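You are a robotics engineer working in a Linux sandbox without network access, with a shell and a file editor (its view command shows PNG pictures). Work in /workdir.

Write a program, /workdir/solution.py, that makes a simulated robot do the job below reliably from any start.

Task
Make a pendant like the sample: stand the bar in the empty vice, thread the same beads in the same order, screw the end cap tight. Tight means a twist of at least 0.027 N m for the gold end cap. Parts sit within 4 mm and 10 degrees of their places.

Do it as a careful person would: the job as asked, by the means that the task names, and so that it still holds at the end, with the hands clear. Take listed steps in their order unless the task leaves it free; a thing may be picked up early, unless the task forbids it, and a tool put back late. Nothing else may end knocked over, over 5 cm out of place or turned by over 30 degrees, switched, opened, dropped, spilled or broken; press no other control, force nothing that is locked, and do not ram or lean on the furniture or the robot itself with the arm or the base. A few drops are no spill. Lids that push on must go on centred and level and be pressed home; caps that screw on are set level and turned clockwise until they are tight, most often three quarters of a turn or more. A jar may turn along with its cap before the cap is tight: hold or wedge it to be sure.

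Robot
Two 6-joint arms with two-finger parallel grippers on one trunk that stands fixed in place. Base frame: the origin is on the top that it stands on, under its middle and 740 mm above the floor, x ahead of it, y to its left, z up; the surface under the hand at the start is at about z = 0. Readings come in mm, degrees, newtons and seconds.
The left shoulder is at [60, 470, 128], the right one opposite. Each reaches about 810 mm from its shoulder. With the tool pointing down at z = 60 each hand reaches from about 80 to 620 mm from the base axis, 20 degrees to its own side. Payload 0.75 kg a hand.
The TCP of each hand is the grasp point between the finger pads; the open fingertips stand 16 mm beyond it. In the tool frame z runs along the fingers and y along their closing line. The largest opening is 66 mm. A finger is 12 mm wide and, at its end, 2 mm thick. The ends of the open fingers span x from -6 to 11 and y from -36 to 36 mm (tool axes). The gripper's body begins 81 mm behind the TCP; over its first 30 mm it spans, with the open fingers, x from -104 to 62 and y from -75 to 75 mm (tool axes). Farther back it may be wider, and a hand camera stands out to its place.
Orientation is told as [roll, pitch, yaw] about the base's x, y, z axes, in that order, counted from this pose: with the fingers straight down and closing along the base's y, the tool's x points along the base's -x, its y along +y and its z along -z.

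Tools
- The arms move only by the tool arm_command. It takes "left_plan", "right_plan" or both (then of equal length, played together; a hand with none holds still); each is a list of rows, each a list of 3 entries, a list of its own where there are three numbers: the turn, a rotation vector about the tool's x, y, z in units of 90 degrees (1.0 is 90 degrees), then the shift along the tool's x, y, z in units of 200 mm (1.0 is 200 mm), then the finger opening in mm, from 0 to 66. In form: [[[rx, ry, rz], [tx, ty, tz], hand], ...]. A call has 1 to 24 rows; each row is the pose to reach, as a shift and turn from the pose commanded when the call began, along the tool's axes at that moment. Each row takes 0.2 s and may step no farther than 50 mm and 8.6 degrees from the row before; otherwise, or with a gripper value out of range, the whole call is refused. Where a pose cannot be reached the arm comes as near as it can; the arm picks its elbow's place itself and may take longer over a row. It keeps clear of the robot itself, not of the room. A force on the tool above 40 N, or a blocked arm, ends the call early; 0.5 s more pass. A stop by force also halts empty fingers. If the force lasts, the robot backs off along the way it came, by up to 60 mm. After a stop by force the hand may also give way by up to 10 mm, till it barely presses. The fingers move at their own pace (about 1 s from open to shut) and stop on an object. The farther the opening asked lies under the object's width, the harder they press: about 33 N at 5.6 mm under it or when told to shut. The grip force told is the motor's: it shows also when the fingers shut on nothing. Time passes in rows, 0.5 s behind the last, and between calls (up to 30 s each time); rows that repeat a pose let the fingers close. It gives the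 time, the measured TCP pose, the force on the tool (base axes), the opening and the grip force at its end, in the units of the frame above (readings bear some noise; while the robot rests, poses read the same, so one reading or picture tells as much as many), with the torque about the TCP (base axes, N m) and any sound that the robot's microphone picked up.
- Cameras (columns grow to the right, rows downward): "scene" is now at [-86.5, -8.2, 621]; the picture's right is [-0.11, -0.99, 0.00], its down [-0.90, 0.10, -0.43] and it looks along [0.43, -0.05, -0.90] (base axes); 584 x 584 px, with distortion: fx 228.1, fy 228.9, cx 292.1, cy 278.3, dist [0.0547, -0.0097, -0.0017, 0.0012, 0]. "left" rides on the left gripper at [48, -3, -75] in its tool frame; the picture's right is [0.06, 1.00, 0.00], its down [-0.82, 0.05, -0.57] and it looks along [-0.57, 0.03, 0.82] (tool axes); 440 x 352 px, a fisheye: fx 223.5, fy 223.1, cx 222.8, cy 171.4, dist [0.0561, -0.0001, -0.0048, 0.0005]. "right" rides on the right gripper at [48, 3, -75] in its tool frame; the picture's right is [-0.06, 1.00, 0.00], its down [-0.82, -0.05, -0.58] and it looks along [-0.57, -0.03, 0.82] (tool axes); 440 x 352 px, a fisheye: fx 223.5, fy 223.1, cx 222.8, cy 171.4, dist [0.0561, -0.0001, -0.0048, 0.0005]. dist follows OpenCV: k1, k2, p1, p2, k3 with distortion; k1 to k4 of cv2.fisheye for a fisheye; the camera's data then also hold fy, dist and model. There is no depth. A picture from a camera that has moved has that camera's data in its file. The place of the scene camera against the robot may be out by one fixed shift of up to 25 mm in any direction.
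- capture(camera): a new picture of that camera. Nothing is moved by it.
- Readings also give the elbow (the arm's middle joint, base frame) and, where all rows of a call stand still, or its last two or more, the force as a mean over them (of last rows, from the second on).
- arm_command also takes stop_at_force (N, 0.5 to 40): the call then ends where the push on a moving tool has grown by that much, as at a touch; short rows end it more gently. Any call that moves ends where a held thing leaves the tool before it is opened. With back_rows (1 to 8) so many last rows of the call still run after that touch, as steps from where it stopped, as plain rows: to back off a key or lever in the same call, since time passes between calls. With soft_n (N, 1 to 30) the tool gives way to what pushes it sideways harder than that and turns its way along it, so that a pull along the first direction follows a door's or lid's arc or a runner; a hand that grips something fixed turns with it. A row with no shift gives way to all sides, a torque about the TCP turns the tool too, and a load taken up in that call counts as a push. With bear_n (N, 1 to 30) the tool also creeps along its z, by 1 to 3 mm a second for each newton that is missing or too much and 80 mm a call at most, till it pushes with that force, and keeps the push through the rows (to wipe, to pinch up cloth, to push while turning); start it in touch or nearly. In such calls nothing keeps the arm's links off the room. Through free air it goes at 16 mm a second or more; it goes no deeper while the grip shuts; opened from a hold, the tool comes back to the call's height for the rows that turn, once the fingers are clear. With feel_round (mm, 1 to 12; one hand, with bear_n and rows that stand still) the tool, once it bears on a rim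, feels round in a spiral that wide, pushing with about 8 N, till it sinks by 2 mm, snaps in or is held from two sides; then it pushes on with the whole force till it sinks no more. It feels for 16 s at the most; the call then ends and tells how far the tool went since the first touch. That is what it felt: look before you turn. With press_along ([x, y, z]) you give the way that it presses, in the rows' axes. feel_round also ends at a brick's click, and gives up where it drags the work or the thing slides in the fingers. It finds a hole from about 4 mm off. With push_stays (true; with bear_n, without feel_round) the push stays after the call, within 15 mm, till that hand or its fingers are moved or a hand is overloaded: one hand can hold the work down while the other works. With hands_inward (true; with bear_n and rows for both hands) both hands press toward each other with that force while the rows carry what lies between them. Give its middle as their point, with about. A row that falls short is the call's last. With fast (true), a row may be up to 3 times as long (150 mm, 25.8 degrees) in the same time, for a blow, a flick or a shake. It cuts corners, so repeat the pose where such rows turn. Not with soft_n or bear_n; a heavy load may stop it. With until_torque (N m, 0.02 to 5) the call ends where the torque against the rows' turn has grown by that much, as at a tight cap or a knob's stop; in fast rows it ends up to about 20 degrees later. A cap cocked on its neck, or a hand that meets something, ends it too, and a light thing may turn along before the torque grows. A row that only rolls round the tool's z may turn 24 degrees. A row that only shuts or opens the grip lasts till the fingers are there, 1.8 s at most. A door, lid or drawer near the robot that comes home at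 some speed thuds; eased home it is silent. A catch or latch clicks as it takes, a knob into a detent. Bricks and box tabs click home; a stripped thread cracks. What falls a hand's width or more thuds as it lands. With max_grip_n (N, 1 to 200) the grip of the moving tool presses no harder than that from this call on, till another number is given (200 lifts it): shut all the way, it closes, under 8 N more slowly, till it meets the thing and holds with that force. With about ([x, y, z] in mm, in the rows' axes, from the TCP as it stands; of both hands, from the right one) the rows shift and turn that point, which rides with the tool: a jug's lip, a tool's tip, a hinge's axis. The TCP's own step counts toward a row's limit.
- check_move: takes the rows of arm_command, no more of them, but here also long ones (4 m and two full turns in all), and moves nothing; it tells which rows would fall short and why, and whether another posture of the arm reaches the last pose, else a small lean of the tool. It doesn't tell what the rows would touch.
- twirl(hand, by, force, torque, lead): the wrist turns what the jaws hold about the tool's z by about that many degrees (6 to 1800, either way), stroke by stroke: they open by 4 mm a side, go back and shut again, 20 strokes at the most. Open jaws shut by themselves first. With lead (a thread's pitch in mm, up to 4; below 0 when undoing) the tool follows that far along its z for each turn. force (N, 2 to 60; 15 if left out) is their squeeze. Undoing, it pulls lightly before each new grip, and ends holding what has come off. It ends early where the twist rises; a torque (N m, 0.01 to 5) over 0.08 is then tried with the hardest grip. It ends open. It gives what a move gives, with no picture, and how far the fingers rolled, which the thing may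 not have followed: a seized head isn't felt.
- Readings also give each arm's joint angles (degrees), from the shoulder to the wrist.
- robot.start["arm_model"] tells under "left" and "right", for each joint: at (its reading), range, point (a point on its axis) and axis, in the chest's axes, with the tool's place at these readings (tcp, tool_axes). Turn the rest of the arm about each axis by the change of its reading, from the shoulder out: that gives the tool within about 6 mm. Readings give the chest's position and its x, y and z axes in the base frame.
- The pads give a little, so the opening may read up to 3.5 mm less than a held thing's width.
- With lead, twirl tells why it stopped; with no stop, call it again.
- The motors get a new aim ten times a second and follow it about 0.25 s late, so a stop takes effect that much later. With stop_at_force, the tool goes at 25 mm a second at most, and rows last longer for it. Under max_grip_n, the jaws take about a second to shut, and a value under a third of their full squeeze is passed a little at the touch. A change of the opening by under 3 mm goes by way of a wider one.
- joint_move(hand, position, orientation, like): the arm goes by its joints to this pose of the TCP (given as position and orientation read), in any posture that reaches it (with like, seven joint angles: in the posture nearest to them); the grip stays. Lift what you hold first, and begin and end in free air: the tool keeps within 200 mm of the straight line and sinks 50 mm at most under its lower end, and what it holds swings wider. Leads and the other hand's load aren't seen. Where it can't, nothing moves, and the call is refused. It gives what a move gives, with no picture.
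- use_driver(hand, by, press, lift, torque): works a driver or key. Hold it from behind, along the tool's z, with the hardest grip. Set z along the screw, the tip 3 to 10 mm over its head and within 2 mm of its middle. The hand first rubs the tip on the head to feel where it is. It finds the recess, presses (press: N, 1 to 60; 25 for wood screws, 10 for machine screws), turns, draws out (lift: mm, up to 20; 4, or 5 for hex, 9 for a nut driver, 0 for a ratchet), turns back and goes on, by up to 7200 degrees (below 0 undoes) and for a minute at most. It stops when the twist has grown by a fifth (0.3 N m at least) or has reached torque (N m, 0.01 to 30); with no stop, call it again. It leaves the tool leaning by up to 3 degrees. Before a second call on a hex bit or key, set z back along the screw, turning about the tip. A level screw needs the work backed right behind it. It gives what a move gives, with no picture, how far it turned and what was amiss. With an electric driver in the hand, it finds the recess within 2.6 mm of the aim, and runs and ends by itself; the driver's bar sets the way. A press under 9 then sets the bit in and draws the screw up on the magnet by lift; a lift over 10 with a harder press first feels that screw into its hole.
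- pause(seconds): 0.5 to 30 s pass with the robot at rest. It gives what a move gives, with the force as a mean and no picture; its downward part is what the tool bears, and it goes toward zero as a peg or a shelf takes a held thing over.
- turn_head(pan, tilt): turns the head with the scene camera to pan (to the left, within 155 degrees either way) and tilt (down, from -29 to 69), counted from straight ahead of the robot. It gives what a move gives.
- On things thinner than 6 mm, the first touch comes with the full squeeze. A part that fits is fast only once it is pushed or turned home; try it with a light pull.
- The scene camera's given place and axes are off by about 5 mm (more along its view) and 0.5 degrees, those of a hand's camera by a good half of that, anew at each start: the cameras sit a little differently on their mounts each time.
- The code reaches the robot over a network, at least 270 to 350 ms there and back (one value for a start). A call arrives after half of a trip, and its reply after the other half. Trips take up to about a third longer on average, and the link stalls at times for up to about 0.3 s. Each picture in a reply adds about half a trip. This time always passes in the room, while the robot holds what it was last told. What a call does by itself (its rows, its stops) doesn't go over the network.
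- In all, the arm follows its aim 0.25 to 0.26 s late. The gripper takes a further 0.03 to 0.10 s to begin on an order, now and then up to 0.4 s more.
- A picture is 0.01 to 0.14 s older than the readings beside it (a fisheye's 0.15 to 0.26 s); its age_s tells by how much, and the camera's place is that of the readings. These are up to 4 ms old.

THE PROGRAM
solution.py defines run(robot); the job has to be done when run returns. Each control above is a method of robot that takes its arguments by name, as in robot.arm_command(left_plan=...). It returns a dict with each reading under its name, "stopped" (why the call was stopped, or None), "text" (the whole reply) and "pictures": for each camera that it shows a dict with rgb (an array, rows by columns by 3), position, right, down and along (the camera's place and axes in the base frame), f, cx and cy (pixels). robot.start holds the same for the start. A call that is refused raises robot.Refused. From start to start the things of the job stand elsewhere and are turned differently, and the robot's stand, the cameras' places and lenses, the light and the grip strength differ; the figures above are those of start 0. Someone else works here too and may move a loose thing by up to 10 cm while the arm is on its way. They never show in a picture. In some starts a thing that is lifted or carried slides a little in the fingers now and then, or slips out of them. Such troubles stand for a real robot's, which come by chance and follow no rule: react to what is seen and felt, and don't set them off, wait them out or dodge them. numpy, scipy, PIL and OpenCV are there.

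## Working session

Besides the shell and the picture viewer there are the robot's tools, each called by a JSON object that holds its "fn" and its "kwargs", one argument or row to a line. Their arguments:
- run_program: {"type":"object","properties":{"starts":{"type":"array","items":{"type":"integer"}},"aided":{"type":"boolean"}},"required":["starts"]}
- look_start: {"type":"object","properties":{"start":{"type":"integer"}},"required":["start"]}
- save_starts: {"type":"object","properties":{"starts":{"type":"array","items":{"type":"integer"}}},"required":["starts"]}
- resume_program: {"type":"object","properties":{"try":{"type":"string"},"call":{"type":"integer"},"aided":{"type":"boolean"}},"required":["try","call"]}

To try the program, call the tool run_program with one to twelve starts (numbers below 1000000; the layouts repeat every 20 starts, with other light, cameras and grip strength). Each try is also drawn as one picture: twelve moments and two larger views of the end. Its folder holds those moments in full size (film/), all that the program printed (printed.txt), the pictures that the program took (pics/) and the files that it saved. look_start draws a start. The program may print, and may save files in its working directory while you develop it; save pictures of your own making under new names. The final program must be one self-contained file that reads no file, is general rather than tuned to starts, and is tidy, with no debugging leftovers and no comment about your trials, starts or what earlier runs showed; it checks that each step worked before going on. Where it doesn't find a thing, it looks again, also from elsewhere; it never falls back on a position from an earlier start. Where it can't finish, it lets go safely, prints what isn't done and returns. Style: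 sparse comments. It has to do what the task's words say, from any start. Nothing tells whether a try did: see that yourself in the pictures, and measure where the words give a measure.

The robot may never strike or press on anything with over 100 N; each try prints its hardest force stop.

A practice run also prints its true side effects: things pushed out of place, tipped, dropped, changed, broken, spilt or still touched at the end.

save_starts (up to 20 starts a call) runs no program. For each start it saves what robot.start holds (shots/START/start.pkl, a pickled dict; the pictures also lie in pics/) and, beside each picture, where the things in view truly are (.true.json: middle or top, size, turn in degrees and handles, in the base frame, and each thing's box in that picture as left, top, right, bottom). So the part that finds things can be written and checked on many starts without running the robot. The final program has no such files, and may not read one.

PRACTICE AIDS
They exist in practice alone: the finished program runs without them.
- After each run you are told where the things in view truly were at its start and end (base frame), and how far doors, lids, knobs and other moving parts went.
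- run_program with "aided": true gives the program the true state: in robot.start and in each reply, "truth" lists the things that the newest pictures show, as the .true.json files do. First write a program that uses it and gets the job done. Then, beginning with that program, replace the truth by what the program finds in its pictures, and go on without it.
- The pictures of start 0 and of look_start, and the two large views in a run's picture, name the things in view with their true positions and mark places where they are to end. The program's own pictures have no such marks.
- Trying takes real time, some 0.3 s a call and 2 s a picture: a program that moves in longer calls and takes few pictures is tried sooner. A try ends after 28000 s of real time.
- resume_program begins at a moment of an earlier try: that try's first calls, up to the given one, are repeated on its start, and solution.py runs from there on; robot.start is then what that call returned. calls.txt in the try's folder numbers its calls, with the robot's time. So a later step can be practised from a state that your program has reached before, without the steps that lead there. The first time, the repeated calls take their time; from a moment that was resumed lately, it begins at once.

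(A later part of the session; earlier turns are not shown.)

```bash
cd /workdir && cat src/e_vice.py src/f_plan.py
```

```text
# ---------------------------------------------------------------- the vice and the bar

VICE_RADIUS, VICE_FOOT, VICE_TOP = 30.0, 6.0, 24.0
VICE_BLOCK, SLOT = np.array([36.0, 28.0]), np.array([17.0, 4.0])
HOLDER, HOLDER_TOP = np.array([36.3, 24.3]), 26.0
# The bar from its foot up: half the tab's width, the depth in a slot, the collar's top, the rod's tip.
TAB, SEAT, COLLAR, BAR = 8.0, 12.0, 18.0, 85.0
ROD_RADIUS, CHAMFER = 1.5, 0.7


def brightness(view):
    return (view.rgb.astype(np.float32).mean(2) / 255) ** 1.5


def blueness(view):
    return (view.rgb[..., 2].astype(np.float32) / 255) ** 1.5


def fit_edges(views, model, x0, spread, reaches, image=brightness):
    """Fit parameters so that the edges of model(x, view) lie on steps in brightness.

    The model gives points, tangents, the sign of each step (0: either) and a weight (0: hidden).
    Reaches are in mm. Returns the parameters and the share of the points that met an edge.
    """
    x0 = np.array(x0, float)
    x, share = x0.copy(), 0.0
    pictures = [cv2.GaussianBlur(image(view), (0, 0), 0.5) for view in views]
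    for reach in reaches:
        sights, visible = [], 0
        for view, picture in zip(views, pictures):
            points, tangents, signs, weight = model(x, view)
            uv, normal = outline_of(view, points, tangents)
            pixels = max(1.5, reach * view.px_per_mm(points[0]))
            weight = weight * view.inside(uv, 3) * np.all(
                [sample(free_pixels(view), uv + k * normal) > 0.9 for k in (-2, 2)], axis=0)
            offset, strength = find_edges(picture, uv, normal, pixels, signs)
            use = (weight > 0) & (strength > 0.03)
            visible += (weight > 0).sum()
            sights.append((view, use, (uv + normal * offset[:, None])[use], normal[use], weight[use]))
        weights = np.concatenate([s[-1] for s in sights])
        if len(weights) < len(x) + 6:
            return x, 0.0

        def gaps(y):
            return np.concatenate([((view.project(model(y, view)[0][use]) - target) * normal).sum(1)
                                   for view, use, target, normal, _ in sights])

        def misfit(y):
            d = gaps(y) / max(0.3, reach / 6)
            return np.r_[weights * d / (1 + d * d / 2) ** 0.45, 2 * (y - x0) / spread]

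        x = least_squares(misfit, x, x_scale=np.minimum(spread, 1.0), max_nfev=10, ftol=1e-3).x
        share = (np.abs(gaps(x)) < 0.7).sum() / visible
    return x, share


def rectangle(size, z, counts):
    """Points and anticlockwise tangents on a level rectangle."""
    corners = np.array([[1, 1, 0], [-1, 1, 0], [-1, -1, 0], [1, -1, 0]]) * np.r_[size / 2, 0] + UP * z
    sides = [along_edges([(corners[k], corners[(k + 1) % 4])], counts[k % 2]) for k in range(4)]
    return [np.concatenate(part) for part in zip(*sides)]


def vice_axes(x):
    return from_rotvec([x[4], x[5], 0]) @ rot_z(x[3])


def vice_edges(x, view):
    """x: the slot's middle on the block's top, its heading, and the vice's tilt about x and y."""
    R = vice_axes(x)
    eye = R.T @ (view.pos - x[:3]) + UP * VICE_TOP
    t = np.radians(np.arange(0, 360, 9))
    out = np.c_[np.cos(t), np.sin(t), 0 * t]
    far = out @ eye < VICE_RADIUS
    rim = out * VICE_RADIUS + UP * VICE_FOOT * far[:, None]
    past = rim + (eye - rim) * ((np.linspace(VICE_FOOT, VICE_TOP, 5)[:, None] - rim[:, 2]) / (eye - rim)[:, 2])[..., None]
    hidden = (np.abs(past[..., :2]) < VICE_BLOCK / 2 + 1.5).all(-1).any(0)
    top, slot = rectangle(VICE_BLOCK, VICE_TOP, (8, 7)), rectangle(SLOT, VICE_TOP, (7, 2))
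    points, tangents = np.r_[rim, top[0], slot[0]], np.r_[np.cross(UP, out), top[1], slot[1]]
    signs = np.r_[np.full(len(rim), -1), np.zeros(len(top[0])), np.full(len(slot[0]), -1)]
    weight = np.r_[0.6 * ~hidden, np.ones(len(top[0]) + len(slot[0]))]
    return x[:3] + (points - UP * VICE_TOP) @ R.T, tangents @ R.T, signs, weight


def holder_edges(x, view):
    """x: the middle of the holder's top and its heading."""
    R = rot_z(x[3])
    eye = R.T @ (view.pos - x[:3])
    points, tangents = rectangle(HOLDER, 0.0, (9, 6))
    near = (np.cross(tangents, UP) * (eye - points)).sum(1) > 0
    points = points - UP * near[:, None] * (HOLDER_TOP - BOARD_Z)
    return x[:3] + points @ R.T, tangents @ R.T, np.full(len(points), -1), np.ones(len(points))


def nearest_views(views, point, count):
    """The views that show the point largest and unhidden."""
    def size(view):
        uv = view.project(point + 20 * np.array([[1, 0, 0], [-1, 0, 0], [0, 1, 0], [0, -1, 0]]))
        return view.px_per_mm(point) * (view.inside(uv, 4) * sample(free_pixels(view), uv)).mean() ** 2
    return sorted(views, key=size, reverse=True)[:count]


def place_vice(views, board, middle):
    """Fit a vice near `middle`: flat on the board, flat on the table, or propped on the board's edge."""
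    views = nearest_views(views, middle, 4)
    out = board.outward(middle)
    guesses = [(board.level(middle), 0.0)]
    if -6 < board.beyond(middle) < VICE_RADIUS + 4:
        slope = np.degrees(np.arctan2(BOARD_Z, VICE_RADIUS + max(board.beyond(middle), 0)))
        guesses.append((VICE_RADIUS * np.sin(np.radians(slope)), slope))
    fits = []
    for level, slope in guesses:
        tilt = slope * np.cross(UP, out)
        top = at_height(middle, level) + from_rotvec(tilt) @ UP * VICE_TOP
        spread = np.array([4, 4, 1, 20, 0.05, 0.05]) + (slope > 0) * np.array([0, 0, 1, 0, 3, 3])
        fits += [fit_edges(views, vice_edges, np.r_[top, yaw, tilt[:2]], spread, (7, 4, 2)) for yaw in range(0, 180, 30)]
    return max(fits, key=lambda fit: fit[1])


def rod_score(view, foot, tips, free):
    """How well the outline of the rod's free, chamfered end fits, for each place of its tip."""
    axis, sight = unit(tips - foot)[:, None], unit(tips - view.pos)[:, None]
    side = unit(np.cross(axis, sight))
    turn = np.radians(np.arange(10, 171, 20))[:, None]
    normal = np.cos(turn) * side + np.sin(turn) * np.cross(sight, side)
    rise = (normal * axis).sum(-1, keepdims=True)
    out = unit(normal - rise * axis)
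    end = np.where(rise < 0.707, ROD_RADIUS * out - CHAMFER * axis, (ROD_RADIUS - CHAMFER) * out)
    down = np.linspace(1.2, min(free, 24), 10)[:, None] * axis
    points = tips[:, None] + np.concatenate([ROD_RADIUS * side - down, -ROD_RADIUS * side - down, end], axis=1)
    tangents = np.concatenate([down, -down, np.cross(sight, normal)], axis=1)
    uv, outward = outline_of(view, points, tangents)
    return (rim_score(view, uv, outward) + 0.2 * edge_score(view, uv, outward)).mean(1)


def tab_edges(eye):
    """Points and tangents on the edges of the bar's tab that can be seen from `eye`, in the bar's frame."""
    size, middle = np.array([TAB - 0.3, ROD_RADIUS, TAB - 0.3]), UP * TAB
    facing = lambda k, sign: sign * (eye - middle)[k] > size[k]
    edges = []
    for k, i, j in ((0, 1, 2), (1, 2, 0), (2, 0, 1)):
        for a, b in ((1, 1), (1, -1), (-1, 1), (-1, -1)):
            if facing(i, a) or facing(j, b):
                point = middle + size * (a * np.eye(3)[i] + b * np.eye(3)[j])
                edges.append((point - size * np.eye(3)[k], point + size * np.eye(3)[k]))
    return along_edges(edges, 4)


def tab_score(view, feet, axes):
    """How well the tab fits, for each place of the bar's foot with its axes."""
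    points, tangents = tab_edges(axes.mean(0).T @ (view.pos - feet.mean(0)))
    turned = axes.swapaxes(1, 2)
    return edge_score(view, *outline_of(view, feet[:, None] + points @ turned, tangents @ turned)).mean(1)


def end_score(view, feet, axes):
    """How clearly the rod is there up to its tip and not beyond it."""
    there, beyond = (rod_score(view, feet, feet + axes[..., 2] * length, 6) for length in (BAR, BAR + 7))
    return there - beyond


def share_followed(views, patch, shift):
    """What share of the hand's shift between two pictures the surface at `patch` has followed."""
    shares = np.linspace(-0.3, 1.5, 19)
    colours = []
    for view, sign in zip(views, (-0.5, 0.5)):
        uv = view.project(patch + sign * shares[:, None, None] * shift)
        seen = sample(free_pixels(view), uv) > 0.9
        colours.append(np.where(seen[..., None], sample(to_lab(view.rgb), uv), np.nan))
    return shares[np.nanmean(norm(colours[0] - colours[1]), axis=1).argmin()]


def stack_colours(views, foot, axis=UP):
    """For each mm up a pendant from its collar, the share of the views that see each colour there."""
    heights = np.arange(0.5, BAR - COLLAR + 12)
    votes = np.zeros((len(heights), len(SIDE_HUES)))
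    for view in views:
        towards = view.pos - (foot + 35 * axis)
        front = unit(towards - axis * (towards @ axis))
        weight = (view.px_per_mm(foot + 35 * axis) * (unit(towards) @ front)) ** 4
        for turn in (-20, 0, 20):
            uv = view.project(foot + heights[:, None] * axis + 6.3 * from_rotvec(turn * axis) @ front)
            seen = view.inside(uv, 2) & (sample(free_pixels(view), uv) > 0.9)
            votes[np.arange(len(uv)), side_colours(sample(view.rgb.astype(np.float32), uv) / view.arm.white)] += weight * seen
    return dict(zip(SIDE_HUES, votes.T / (votes.sum(1) + 1e-9)))


def read_order(colours):
    """The beads, from the collar up, that best explain the colours below the cap."""
    best = {0: (0.0, [])}
    for top in range(1, int(BAR - COLLAR) - 2):
        options = []
        for kind in colours:
            low = top - int(shape_of(kind)[1])
            if kind != "gold" and low in best:
                options.append((best[low][0] + colours[kind][low:top].sum(), best[low][1] + [kind]))
        if options:
            best[top] = max(options)
    return max((score + colours["gold"][top:top + int(CAP[1])].sum(), order) for top, (score, order) in best.items())


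# ---------------------------------------------------------------- room for the hand

SAFE_Z = 140.0
HAND_BOXES = np.array([[[-32, -77, -200], [32, 77, -79]], [[28, -22, -130], [68, 22, -62]],
                       [[-106, -27, -200], [-30, 27, -79]]], float)
TIP_CORNERS = np.array([[-1.1, 0, TIP_Z], [8.6, 0, TIP_Z]])
YAWS = np.arange(-180, 180, 15)


def pose_with(local, point, R):
    """The tool's pose that brings its point `local` to `point`."""
    return np.asarray(point, float) - R @ local, R


def raised(pose, height):
    return pose[0] + UP * height, pose[1]


def hand_gap(pose, opening, points):
    """Roughly how far the nearest of the points is from the hand, or the hand's body from the table."""
    p, R = pose
    local = (points - p) @ R
    x, back, out = local[:, 0], TIP_Z - local[:, 2], np.abs(local[:, 1]) - opening / 2
    gaps = [np.max([-back, 0.98 * (x - 8.6 - 0.21 * back), 0.92 * (-1.1 - 0.42 * back - x), -out - opening / 2,
                    0.9 * (out - 2 - 0.49 * back), out - 30, back - 100, np.abs(x) - 32], axis=0).min()]
    for low, high in HAND_BOXES:
        gaps.append(np.maximum(low - local, local - high).max(1).min())
        gaps.append(p[2] + np.minimum(low * R[2], high * R[2]).sum() - BOARD_Z)
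    return min(gaps)


def column(point, radius, low, high):
    t = np.linspace(0, 2 * np.pi, int(6 + 1.2 * radius), endpoint=False)
    rim = np.c_[np.cos(t), np.sin(t), 0 * t] * radius
    return np.concatenate([at_height(point, z) + rim for z in np.arange(high, low - 0.1, -10.0)])


TRUNK = np.r_[column(0 * UP, 55, 0, 70), column(0 * UP, 38, 80, 400),
              column((60, 470), 85, 0, 130), column((60, -470), 85, 0, 130)]


def obstacles(site, *left_out):
    """Points on all that stands about; left_out may name "vice", "bar", "holder" and parts."""
    things = [TRUNK, column(site.sample, 40, 20, 40), column(site.sample, 9, 46, 116)]
    if "holder" not in left_out:
        things.append(site.holder[:3] + rectangle(HOLDER + 2, 0.0, (9, 6))[0] @ rot_z(site.holder[3]).T)
    if "vice" not in left_out:
        top = site.vice[2] + 6 * (norm(site.vice[4:]) > 3)
        things += [column(site.vice, VICE_RADIUS, top - 18, top - 18), column(site.vice, 23, top, top)]
    if "bar" not in left_out:
        slot = site.vice if site.bar_in_vice else site.holder
        things.append(column(slot, 9 if site.bar_in_vice else 4, slot[2], slot[2] + BAR - 5))
    for part in site.parts:
        if part not in left_out:
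            things.append(column(part.middle, 7, part.middle[2] + 5, part.middle[2] + 6))
    return np.concatenate(things)


def awkwardness(arm, poses, opening, points, room=10.0):
    """A cost for working in these poses: infinite out of reach, high where the hand comes near things."""
    if not all(arm.can_reach(*pose) for pose in poses):
        return np.inf
    gap = min(hand_gap(pose, opening, points) for pose in poses)
    joints = np.array([arm.inverse(*pose) for pose in poses])
    return (max(0.0, room - gap) ** 2 + 200 * max(0.0, 1 - gap) + np.abs(joints[:, 5]).max() ** 2 / 2000
            + max(0.0, 35 - joints[:, 2].min()) / 2)


def cheapest(options, what):
    """The choice of the (cost, choice) pair that costs least."""
    cost, choice = min(options, key=lambda option: option[0], default=(np.inf, None))
    if cost > 2000:
        raise Trouble("there is no way to " + what)
    return choice


def route(arm, pose, opening, points, hanging):
    """True poses from where the hand is to `pose`: straight if that is short and clear, else over everything."""
    start = arm.pose
    ends = [p + R @ TIPS for p, R in (start, pose)]
    direct = arm.line(*pose, 8)
    if norm((ends[1] - ends[0])[:2]) < 60 and not hanging:
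        gaps = [hand_gap(step, opening, points) for step in [start] + direct]
        if min(gaps) > min(6.0, gaps[0] - 1, gaps[-1] - 1):
            return direct
    above = [raised(end, max(0.0, SAFE_Z + hanging - tips[2])) for end, tips in zip((start, pose), ends)]
    across = arm.line(*above[1], 25, start=above[0])
    gaps = [hand_gap(step, opening, TRUNK) for step in [above[0]] + across]
    if min(gaps) < min(15.0, gaps[0] - 2, gaps[-1] - 2):
        out = [(p + unit(at_height(p, 0)) * max(0.0, 200 - norm(p[:2])), R) for p, R in above]
        across = arm.line(*out[0], 25, start=above[0]) + arm.line(*out[1], 25, start=out[0]) + arm.line(
            *above[1], 25, start=out[1])
    return arm.line(*above[0], 14) + across + arm.line(*pose, 12, start=above[1])
```

```bash
cd /workdir && sed -n 1,400p src/g_job.py
```

```text
# ---------------------------------------------------------------- the job

PART_OPENING, BAR_OPENING = 28.0, 20.0
# How far above its foot the pads pinch the bar.
PIN = 32.0
# The tab's corner that goes in first, and its place over the slot: along, across, depth, tilt.
CORNER, HOVER = np.array([TAB, 0, 0]), (5, 0, -12, 12)
# Where the rod's tip is in the tool frame for the pictures that find it.
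ROD_SIGHTS = np.array([[30.0, 22, -10], [26, 0, -2], [30, -22, -10]])
# The twist that counts as tight, and what is asked for on top of it for the noise of its reading (N m).
TIGHT, TWIST_MARGIN = 0.027, 0.014
CAP_GRIP = 19.0


def stack_top(stack):
    """Height of the threaded beads' top over the bar's foot."""
    return COLLAR + sum(shape_of(kind)[1] for kind in stack)


class Knack:
    """A belief about the offset from what is seen at which a hole really meets the rod."""

    OFFSETS = grid(4.0, 0.2)[:, :2].reshape(41, 41, 2)

    def __init__(self):
        self.belief = np.exp(-norm(self.OFFSETS) ** 2 / 0.8)

    def loosen(self):
        self.belief = ndimage.gaussian_filter(self.belief / self.belief.sum(), (2.5, 1.5)) + 2e-5

    def best(self):
        return self.OFFSETS.reshape(-1, 2)[ndimage.gaussian_filter(self.belief, 2.5).argmax()]

    def learn(self, offset, went_in):
        chance = 0.02 + 0.7 * np.exp(-(norm(self.OFFSETS - offset) / 1.1) ** 3)
        self.belief *= chance if went_in else 1 - chance


class Load:
    """What a hand holds: a point of it and its axes, in the tool frame."""

    def __init__(self, arm, kind, point, axes, tool):
        p, R = tool
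        self.arm, self.kind, self.point, self.axes = arm, kind, R.T @ (point - p), R.T @ axes
        self.point[1] = 0

    def pose(self, point, axes, local=np.zeros(3)):
        """The tool's pose that brings the point `local` of the load to `point`, its axes to `axes`."""
        return pose_with(self.point + self.axes @ local, point, axes @ self.axes.T)

    def where(self, local=np.zeros(3)):
        return self.arm.point(self.point + self.axes @ local)

    def held(self):
        width = 2 * (ROD_RADIUS if self.kind == "bar" else shape_of(self.kind)[0])
        return max(0.7, width - 4.5) < self.arm.width < width + 2

    def check(self):
        if not self.held():
            raise Mishap(f"the {self.kind} part is not in the fingers")


class Bar(Load):
    """The bar in the hand. Its point is its foot; it can slide and swivel between the pads."""

    def __init__(self, arm, slot, tool):
        super().__init__(arm, "bar", slot[:3] - UP * SEAT, rot_z(slot[3]), tool)
        self.pin = self.point + self.axes @ UP * PIN

    def axes_for(self, feet):
        up = unit((self.pin - feet) * [1, 0, 1])
        across = unit(np.cross(up, self.axes[:, 0]))
        return np.stack([np.cross(across, up), across, up], -1)

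    def see(self, views):
        """Follow a slide by the rod's end, then a swivel by the tab."""
        for score, reach, slides, spread in ((end_score, 0, np.arange(-6, 14, 0.5), 2.0), (tab_score, 10, [0], 4.0)):
            up = self.axes[:, 2]
            moves = grid((reach, 0.8), 0.4, slides)
            feet = self.point * [1, 0, 1] + moves @ np.array([np.cross(up, [0, 1, 0]), [0, 1, 0], -up])
            fit = np.mean([score(view, view.tool[0] + feet @ view.tool[1].T, view.tool[1] @ self.axes_for(feet))
                           for view in views], axis=0)
            self.point = feet[(fit + 0.4 * np.exp(-norm(moves[:, ::2] / spread) ** 2 / 2)).argmax()]
            self.axes = self.axes_for(self.point)

    def hooked(self, vice, way, along, across, depth, tilt):
        """The tool's pose with the tab's leading corner at a place in the slot.

        The way is the turn of the slot's axes and that of the bar's, each 0 or 180.
        """
        slot, turn = rot_z(vice[3] + way[0]), rot_z(way[1])
        return self.pose(vice[:3] + slot @ [along, across, -depth], slot @ rot_y(tilt) @ turn, turn @ CORNER)

    def ways_in(self, vice, points):
        return [(awkwardness(self.arm, [self.hooked(vice, way, *place) for place in (HOVER, (TAB, 0, SEAT, -4))],
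                             BAR_OPENING, points), way) for way in ((0, 0), (0, 180), (180, 0), (180, 180))]


class Job:
    def __init__(self, robot):
        self.robot = robot
        self.arms = [Arm(robot, side) for side in ("left", "right")]
        self.site = Site(self.arms)
        self.busy = None
        self.stack = []
        self.stations = {}
        self.knacks = {arm: Knack() for arm in self.arms}
        self.lost_at = []
        self.load = None

    # getting about

    def go(self, arm, pose, opening=None, beside=(), hanging=0.0, hold=2):
        """Take the hand to a pose, the other hand out of the way."""
        if self.busy not in (None, arm):
            self.park(self.busy)
        self.busy = arm
        wide = max(arm.width, opening or 0)
        arm.follow(route(arm, pose, wide, obstacles(self.site, *beside), hanging), opening, hold=hold)

    def park(self, arm):
        self.go(arm, mirrored(arm, *PARK), hold=0)
        arm.regain_aim()
        self.busy = None

    def release(self, opening):
        self.load = None
        self.busy.grip(opening)

    def nearer_arm(self, point):
        return min(self.arms, key=lambda arm: norm(arm.shoulder - point[:3]))

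    def look_at(self, arm, point, local, opening=None, yaws=YAWS, lean=0.0, beside=(), hanging=0.0):
        """A picture with `point` at the tool's point `local`, or from higher up where there is no room."""
        points = obstacles(self.site, *beside)
        options = []
        for yaw in yaws:
            for height in (0, 20, 45, 80, 120):
                pose = arm.within_reach(*raised(pose_with(local, point, tool_axes(yaw, lean)), height))
                cost = awkwardness(arm, [pose], opening or arm.width, points, 12.0)
                options.append((cost + height / 2, pose))
        self.go(arm, cheapest(options, "look there"), opening, beside, hanging)
        return arm.look()

    # the sample

    def read_sample(self):
        site, arm = self.site, self.nearer_arm(self.site.sample)
        foot = site.sample + UP * (COLLAR - SEAT)
        views, yaws = [], YAWS
        for _ in range(4):
            views.append(self.look_at(arm, foot + UP * 80, np.array([-42.0, 0, 8]), OPEN, yaws, lean=25))
            yaws = [yaw for yaw in yaws if abs(wrap(yaw - yaw_of(arm.pose[1]))) > 40]
            orders = [read_order(stack_colours(seen, foot))[1] for seen in (views, views[-1:], views[:-1] or views)]
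            if len(views) > 1 and orders[0] == orders[1] == orders[2]:
                break
        return orders[0]

    # the vice

    def see_vice(self, arm, hanging=0.0, yaws=YAWS):
        """Bring the vice's place up to date from above it."""
        site = self.site
        for _ in range(3):
            height = BAR + 20 if site.bar_in_vice else 70 + hanging
            view = self.look_at(arm, site.vice[:3], np.array([30.0, 0, height]), yaws=yaws, hanging=hanging)
            if self.refit_vice([view], (5, 2.5, 1.2)):
                return view
            self.seek_vice()
        raise Trouble("the vice is not to be found")

    def refit_vice(self, views, reaches):
        tilt = 2.0 if norm(self.site.vice[4:]) > 3 else 0.05
        vice, share = fit_edges(views, vice_edges, self.site.vice, np.array([5, 5, 0.3, 5, tilt, tilt]), reaches)
        if share > 0.5:
            self.site.vice = vice
        return share > 0.5

    def seek_vice(self):
        site = self.site
        views = self.look_about(self.busy, site.vice[:3])
        site.vice = place_vice(views, site.board, find_vice(*mosaic(views), site.sample))[0]

    def look_about(self, arm, point):
        """Pictures from high above of all within a hand's length of the point."""
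        views = []
        for turn in (0, 120, 240, 60):
            target = at_height(point + 45 * flat_dir(turn), BOARD_Z)
            yaws = heading(point - arm.shoulder) + np.array([0, 45, -45, 90, -90]) + 30 * (turn - 120) / 120
            views.append(self.look_at(arm, target, np.array([30.0, 0, 190]), yaws=yaws))
        return views

    def level_vice(self):
        """Draw a vice that is propped on the board's edge off it, so that it stands flat."""
        site = self.site
        for _ in range(4):
            arm = self.nearer_arm(site.vice)
            self.see_vice(arm)
            if norm(site.vice[4:]) < 3:
                return
            foot = site.vice[:3] - vice_axes(site.vice) @ UP * VICE_TOP
            shift = site.board.outward(foot) * (VICE_RADIUS + 6 - site.board.beyond(foot))
            held = site.vice[:3] - vice_axes(site.vice) @ UP * 9
            end = at_height(foot + shift, VICE_TOP - 9)
            points = obstacles(site, "vice")
            options = []
            for turn in (0, 90, 180, 270):
                opening = VICE_BLOCK[1 if turn % 180 == 0 else 0] + 18
                grasp = pose_with(TIPS + [3.5, 0, 0], held, vice_axes(site.vice) @ tool_axes(turn))
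                flat = pose_with(TIPS + [3.5, 0, 0], end, tool_axes(site.vice[3] + turn))
                options.append((awkwardness(arm, [grasp, flat], opening, points), (grasp, flat, opening)))
            grasp, flat, opening = cheapest(options, "take hold of the vice")
            self.go(arm, (grasp[0] - 25 * grasp[1][:, 2], grasp[1]), opening)
            arm.move(*grasp, step=6)
            arm.grip(0)
            arm.move(*raised(grasp, 4), step=2)
            arm.move(flat[0] + UP * (grasp[0][2] + 3 - flat[0][2]), grasp[1], step=3)
            arm.move(*flat, step=2)
            arm.grip(opening)
            site.vice = np.r_[at_height(arm.point(TIPS + [3.5, 0, 0]), VICE_TOP), site.vice[3], 0, 0]
            arm.move(*raised(arm.pose, 25), step=8)
        raise Trouble("the vice does not stand flat")

    # the bar

    def plan_bar(self):
        """The arm and the tool's axes with which to take the bar, so that it can also be set in the vice."""
        site, options = self.site, []
        points = obstacles(site, "bar", "holder", "vice")
        for arm in self.arms:
            for lean in (0, 10, 20, 28, 35):
                for turn in np.arange(0, 360, 10):
                    R = tool_axes(site.holder[3] + turn, lean)
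                    poses = [self.bar_grasp(site.holder, R, height) for height in (0, 20)]
                    cost = awkwardness(arm, poses, BAR_OPENING, points)
                    if cost < np.inf:
                        cost += min(Bar(arm, site.holder, poses[0]).ways_in(site.vice, points))[0]
                    options.append((cost + lean + 80 * abs(np.sin(np.radians(turn))), (arm, R)))
        return cheapest(options, "bring the bar to the vice")

    @staticmethod
    def bar_grasp(slot, R, height=0.0):
        return pose_with(np.array([3.5, 0, TIP_Z - 3]), slot[:3] + UP * (PIN - SEAT - 4 + height), R)

    def take_bar(self):
        site = self.site
        arm, R = self.plan_bar()
        for _ in range(3):
            self.go(arm, self.bar_grasp(site.holder, R, 80), BAR_OPENING)
            self.refit_holder(arm.look())
            arm.move(*self.bar_grasp(site.holder, R, 25), step=8, hold=2)
            self.refit_holder(arm.look())
            grasp = self.bar_grasp(site.holder, R)
            arm.move(*grasp, step=5)
            arm.steer(at_height(grasp[0] + R @ TIPS, arm.point(TIPS)[2]), TIPS, 1.0)
            arm.grip(0)
            bar = Bar(arm, site.holder, arm.pose)
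            if bar.held():
                self.load = bar
                arm.move(*raised(arm.pose, 24), step=3, hold=2)
                return bar
            arm.grip(BAR_OPENING)
            arm.move(*raised(grasp, 80), step=8)
        raise Trouble("the bar is not in its holder")

    def refit_holder(self, view):
        holder, share = fit_edges([view], holder_edges, self.site.holder, np.array([5, 5, 0.3, 3]), (4, 2, 1.2), blueness)
        if share > 0.5:
            self.site.holder = holder

    def set_bar(self, bar):
        """Hook one corner of the tab into the slot, slide it to the slot's end, then right the bar and push it home."""
        site, arm = self.site, bar.arm

        def pose(*place):
            return bar.hooked(site.vice, way, *place)

        def reached():
            return rot_z(site.vice[3] + way[0]).T @ (bar.where(corner) - site.vice[:3]) * [1, 1, -1]

        def ramp(a, b, steps):
            return [pose(*(np.array(a) + (np.array(b) - a) * t)) for t in np.arange(1, steps + 1) / steps]

        views = [self.see_vice(arm, hanging=25)]
        bar.check()
        way = cheapest(bar.ways_in(site.vice, obstacles(site, "bar", "vice")), "set the bar in the vice")
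        corner = rot_z(way[1]) @ CORNER
        self.go(arm, pose(*HOVER), hanging=25)
        for across in (0, 0, 0.8, -0.8, 0, 1.5, -1.5, 0.4, -0.4, 2.2, -2.2, 0):
            views.append(arm.look())
            self.refit_vice(views[-1:], (4, 2, 1.2))
            bar.check()
            bar.see(views)
            views = []
            arm.move(*pose(5, across, -3, 12), step=3)
            target = site.vice[:3] + rot_z(site.vice[3] + way[0]) @ [5, across, 0]
            arm.steer(at_height(target, bar.where(corner)[2]), bar.point + bar.axes @ corner)
            arm.follow(ramp((5, across, -3, 12), (5, across, 3.2, 12), 4))
            if reached()[2] < 1.9:
                arm.follow([pose(5, across + y, 3.2, 12) for y in (0.7, 1.4, 2, 1, 0, -0.7, -1.4, -2, -1, 0)])
            if reached()[2] > 1.9:
                arm.follow(ramp((5, across, 3.2, 12), (TAB + 1, across, 4.2, 12), 5))
                over = max(reached()[0] - TAB, 0.5) + 1
                righted = TAB + over, across, 4.5, -np.degrees(over / PIN)
                arm.follow(ramp((TAB + over - 0.5, across, 4.2, 12), righted, 8)
                           + ramp(righted, np.add(righted, [0, 0, SEAT - 4, 0]), 5))
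            if reached()[2] > SEAT - 4.5:
                self.release(BAR_OPENING)
                site.bar_in_vice = True
                arm.move(*raised(arm.pose, 80), step=8)
                return
            arm.move(*raised(arm.pose, max(reached()[2], 0) + 5), step=3)
            arm.move(*pose(*HOVER), step=4, hold=2)
        raise Trouble("the bar does not go into the vice")

    def plan_stations(self):
        """For each arm that can work at the rod, what that costs and the tool's axes for it."""
        points = obstacles(self.site, "bar", "vice")
        tip = self.rod_foot() + UP * BAR
        places = list(ROD_SIGHTS) + [TIPS + 14 * UP, TIPS - 62 * UP]
        best = {arm: min((awkwardness(arm, [pose_with(local, tip, tool_axes(yaw)) for local in places],
                                      PART_OPENING, points, 20.0), yaw) for yaw in YAWS) for arm in self.arms}
        least = cheapest([(cost, cost) for cost, _ in best.values()], "work at the vice")
        self.stations = {arm: (cost - least, tool_axes(yaw)) for arm, (cost, yaw) in best.items() if cost < least + 50}

    def rod_foot(self):
        return self.site.vice[:3] - UP * SEAT

    def rod_views(self, arm):
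        """Pictures from close beside the rod's tip."""
        tip, R = self.rod_foot() + UP * BAR, self.stations[arm][1]
        above = pose_with(np.array([30.0, 0, TIP_Z + 14]), tip, R)
        self.go(arm, above, beside=["bar"], hold=0)
        views = []
        for local in ROD_SIGHTS:
            arm.move(*pose_with(local, tip, R), step=9, hold=2)
            views.append(arm.look())
        arm.move(*above, step=9, hold=0)
        self.refit_vice(views, (3, 1.5, 1.2))
        return views

    def top_bead(self, views, stack):
        """The last bead of a stack as the pictures place it, and how well it fits there."""
        kind = stack[-1]
        height = stack_top(stack) - shape_of(kind)[1] / 2
        middle, fit = climb(lambda middles: np.mean([part_score(view, kind, middles) for view in views], 0),
                            self.rod_foot() + UP * height, 7 * height / BAR, 0.5)
        return Part(kind, middle), fit

    def find_tip(self, views):
        """The rod's tip, and how well the rod's outline fits there."""
        foot, free = self.rod_foot(), BAR - stack_top(self.stack)
        expected, spread = foot + UP * BAR, 4.0
        if self.stack:
            along = self.top_bead(views, self.stack)[0].middle - foot
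            expected, spread = foot + along * BAR / along[2], BAR / along[2]

        def score(tips):
            return (np.mean([rod_score(view, foot, tips, free - 3) for view in views], axis=0)
                    - 0.1 * norm((tips - expected) / [spread, spread, 1.5]) ** 2)

        return climb(score, expected, 1.7 * spread + 0.4, 0.4, np.arange(-1.5, 1.6, 0.5))

    # small parts

    def part_grasp(self, part, R):
        """The tool's pose for gripping a part, the fingertips just clear of what it rests on."""
        radius, height = shape_of(part.kind)
        floor = part.middle[2] - (height / 2 if part.axis[2] > 0.5 else radius)
        p, R = pose_with(np.array([0.5 if part.kind == "gold" else 2.5, 0, TIP_Z - height / 2 + 2]), part.middle, R)
        return p + UP * max(0.0, floor + 2 - (p + TIP_CORNERS @ R.T)[:, 2].min()), R

    def points_about(self, part):
        points = obstacles(self.site, part)
        if part.middle[2] < BOARD_Z:
            rim = self.site.board.place(rectangle(BOARD_SIZE, 0.0, (120, 50))[0] * [1, 1, 0])
            points = np.r_[points, rim]
        return points

    def plan_grasp(self, part):
        """The arm and the tool's axes for taking a part: if it can be, upright with an arm that reaches the rod."""
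        points, options = self.points_about(part), []
        for arm in self.arms:
            for lean in (0, 12, 24):
                for yaw in YAWS:
                    R = tool_axes(yaw, lean)
                    cost = awkwardness(arm, [self.part_grasp(part, R)], PART_OPENING, points)
                    cost += self.stations[arm][0] if arm in self.stations and not lean else 70 + lean
                    options.append((cost, (arm, R)))
        return cheapest(options, f"take the {part.kind} part")

    def examine(self, arm, part, R):
        """Look at a part from close by and bring its place up to date. False if it is not there."""
        site, height = self.site, shape_of(part.kind)[1]
        yaws = [yaw_of(R)]
        views = [self.look_at(arm, part.middle, np.array(local), PART_OPENING, yaws, beside=[part])
                 for local in ([40.0, 0, 55], [3.0, 0, 40])]
        fits = []
```

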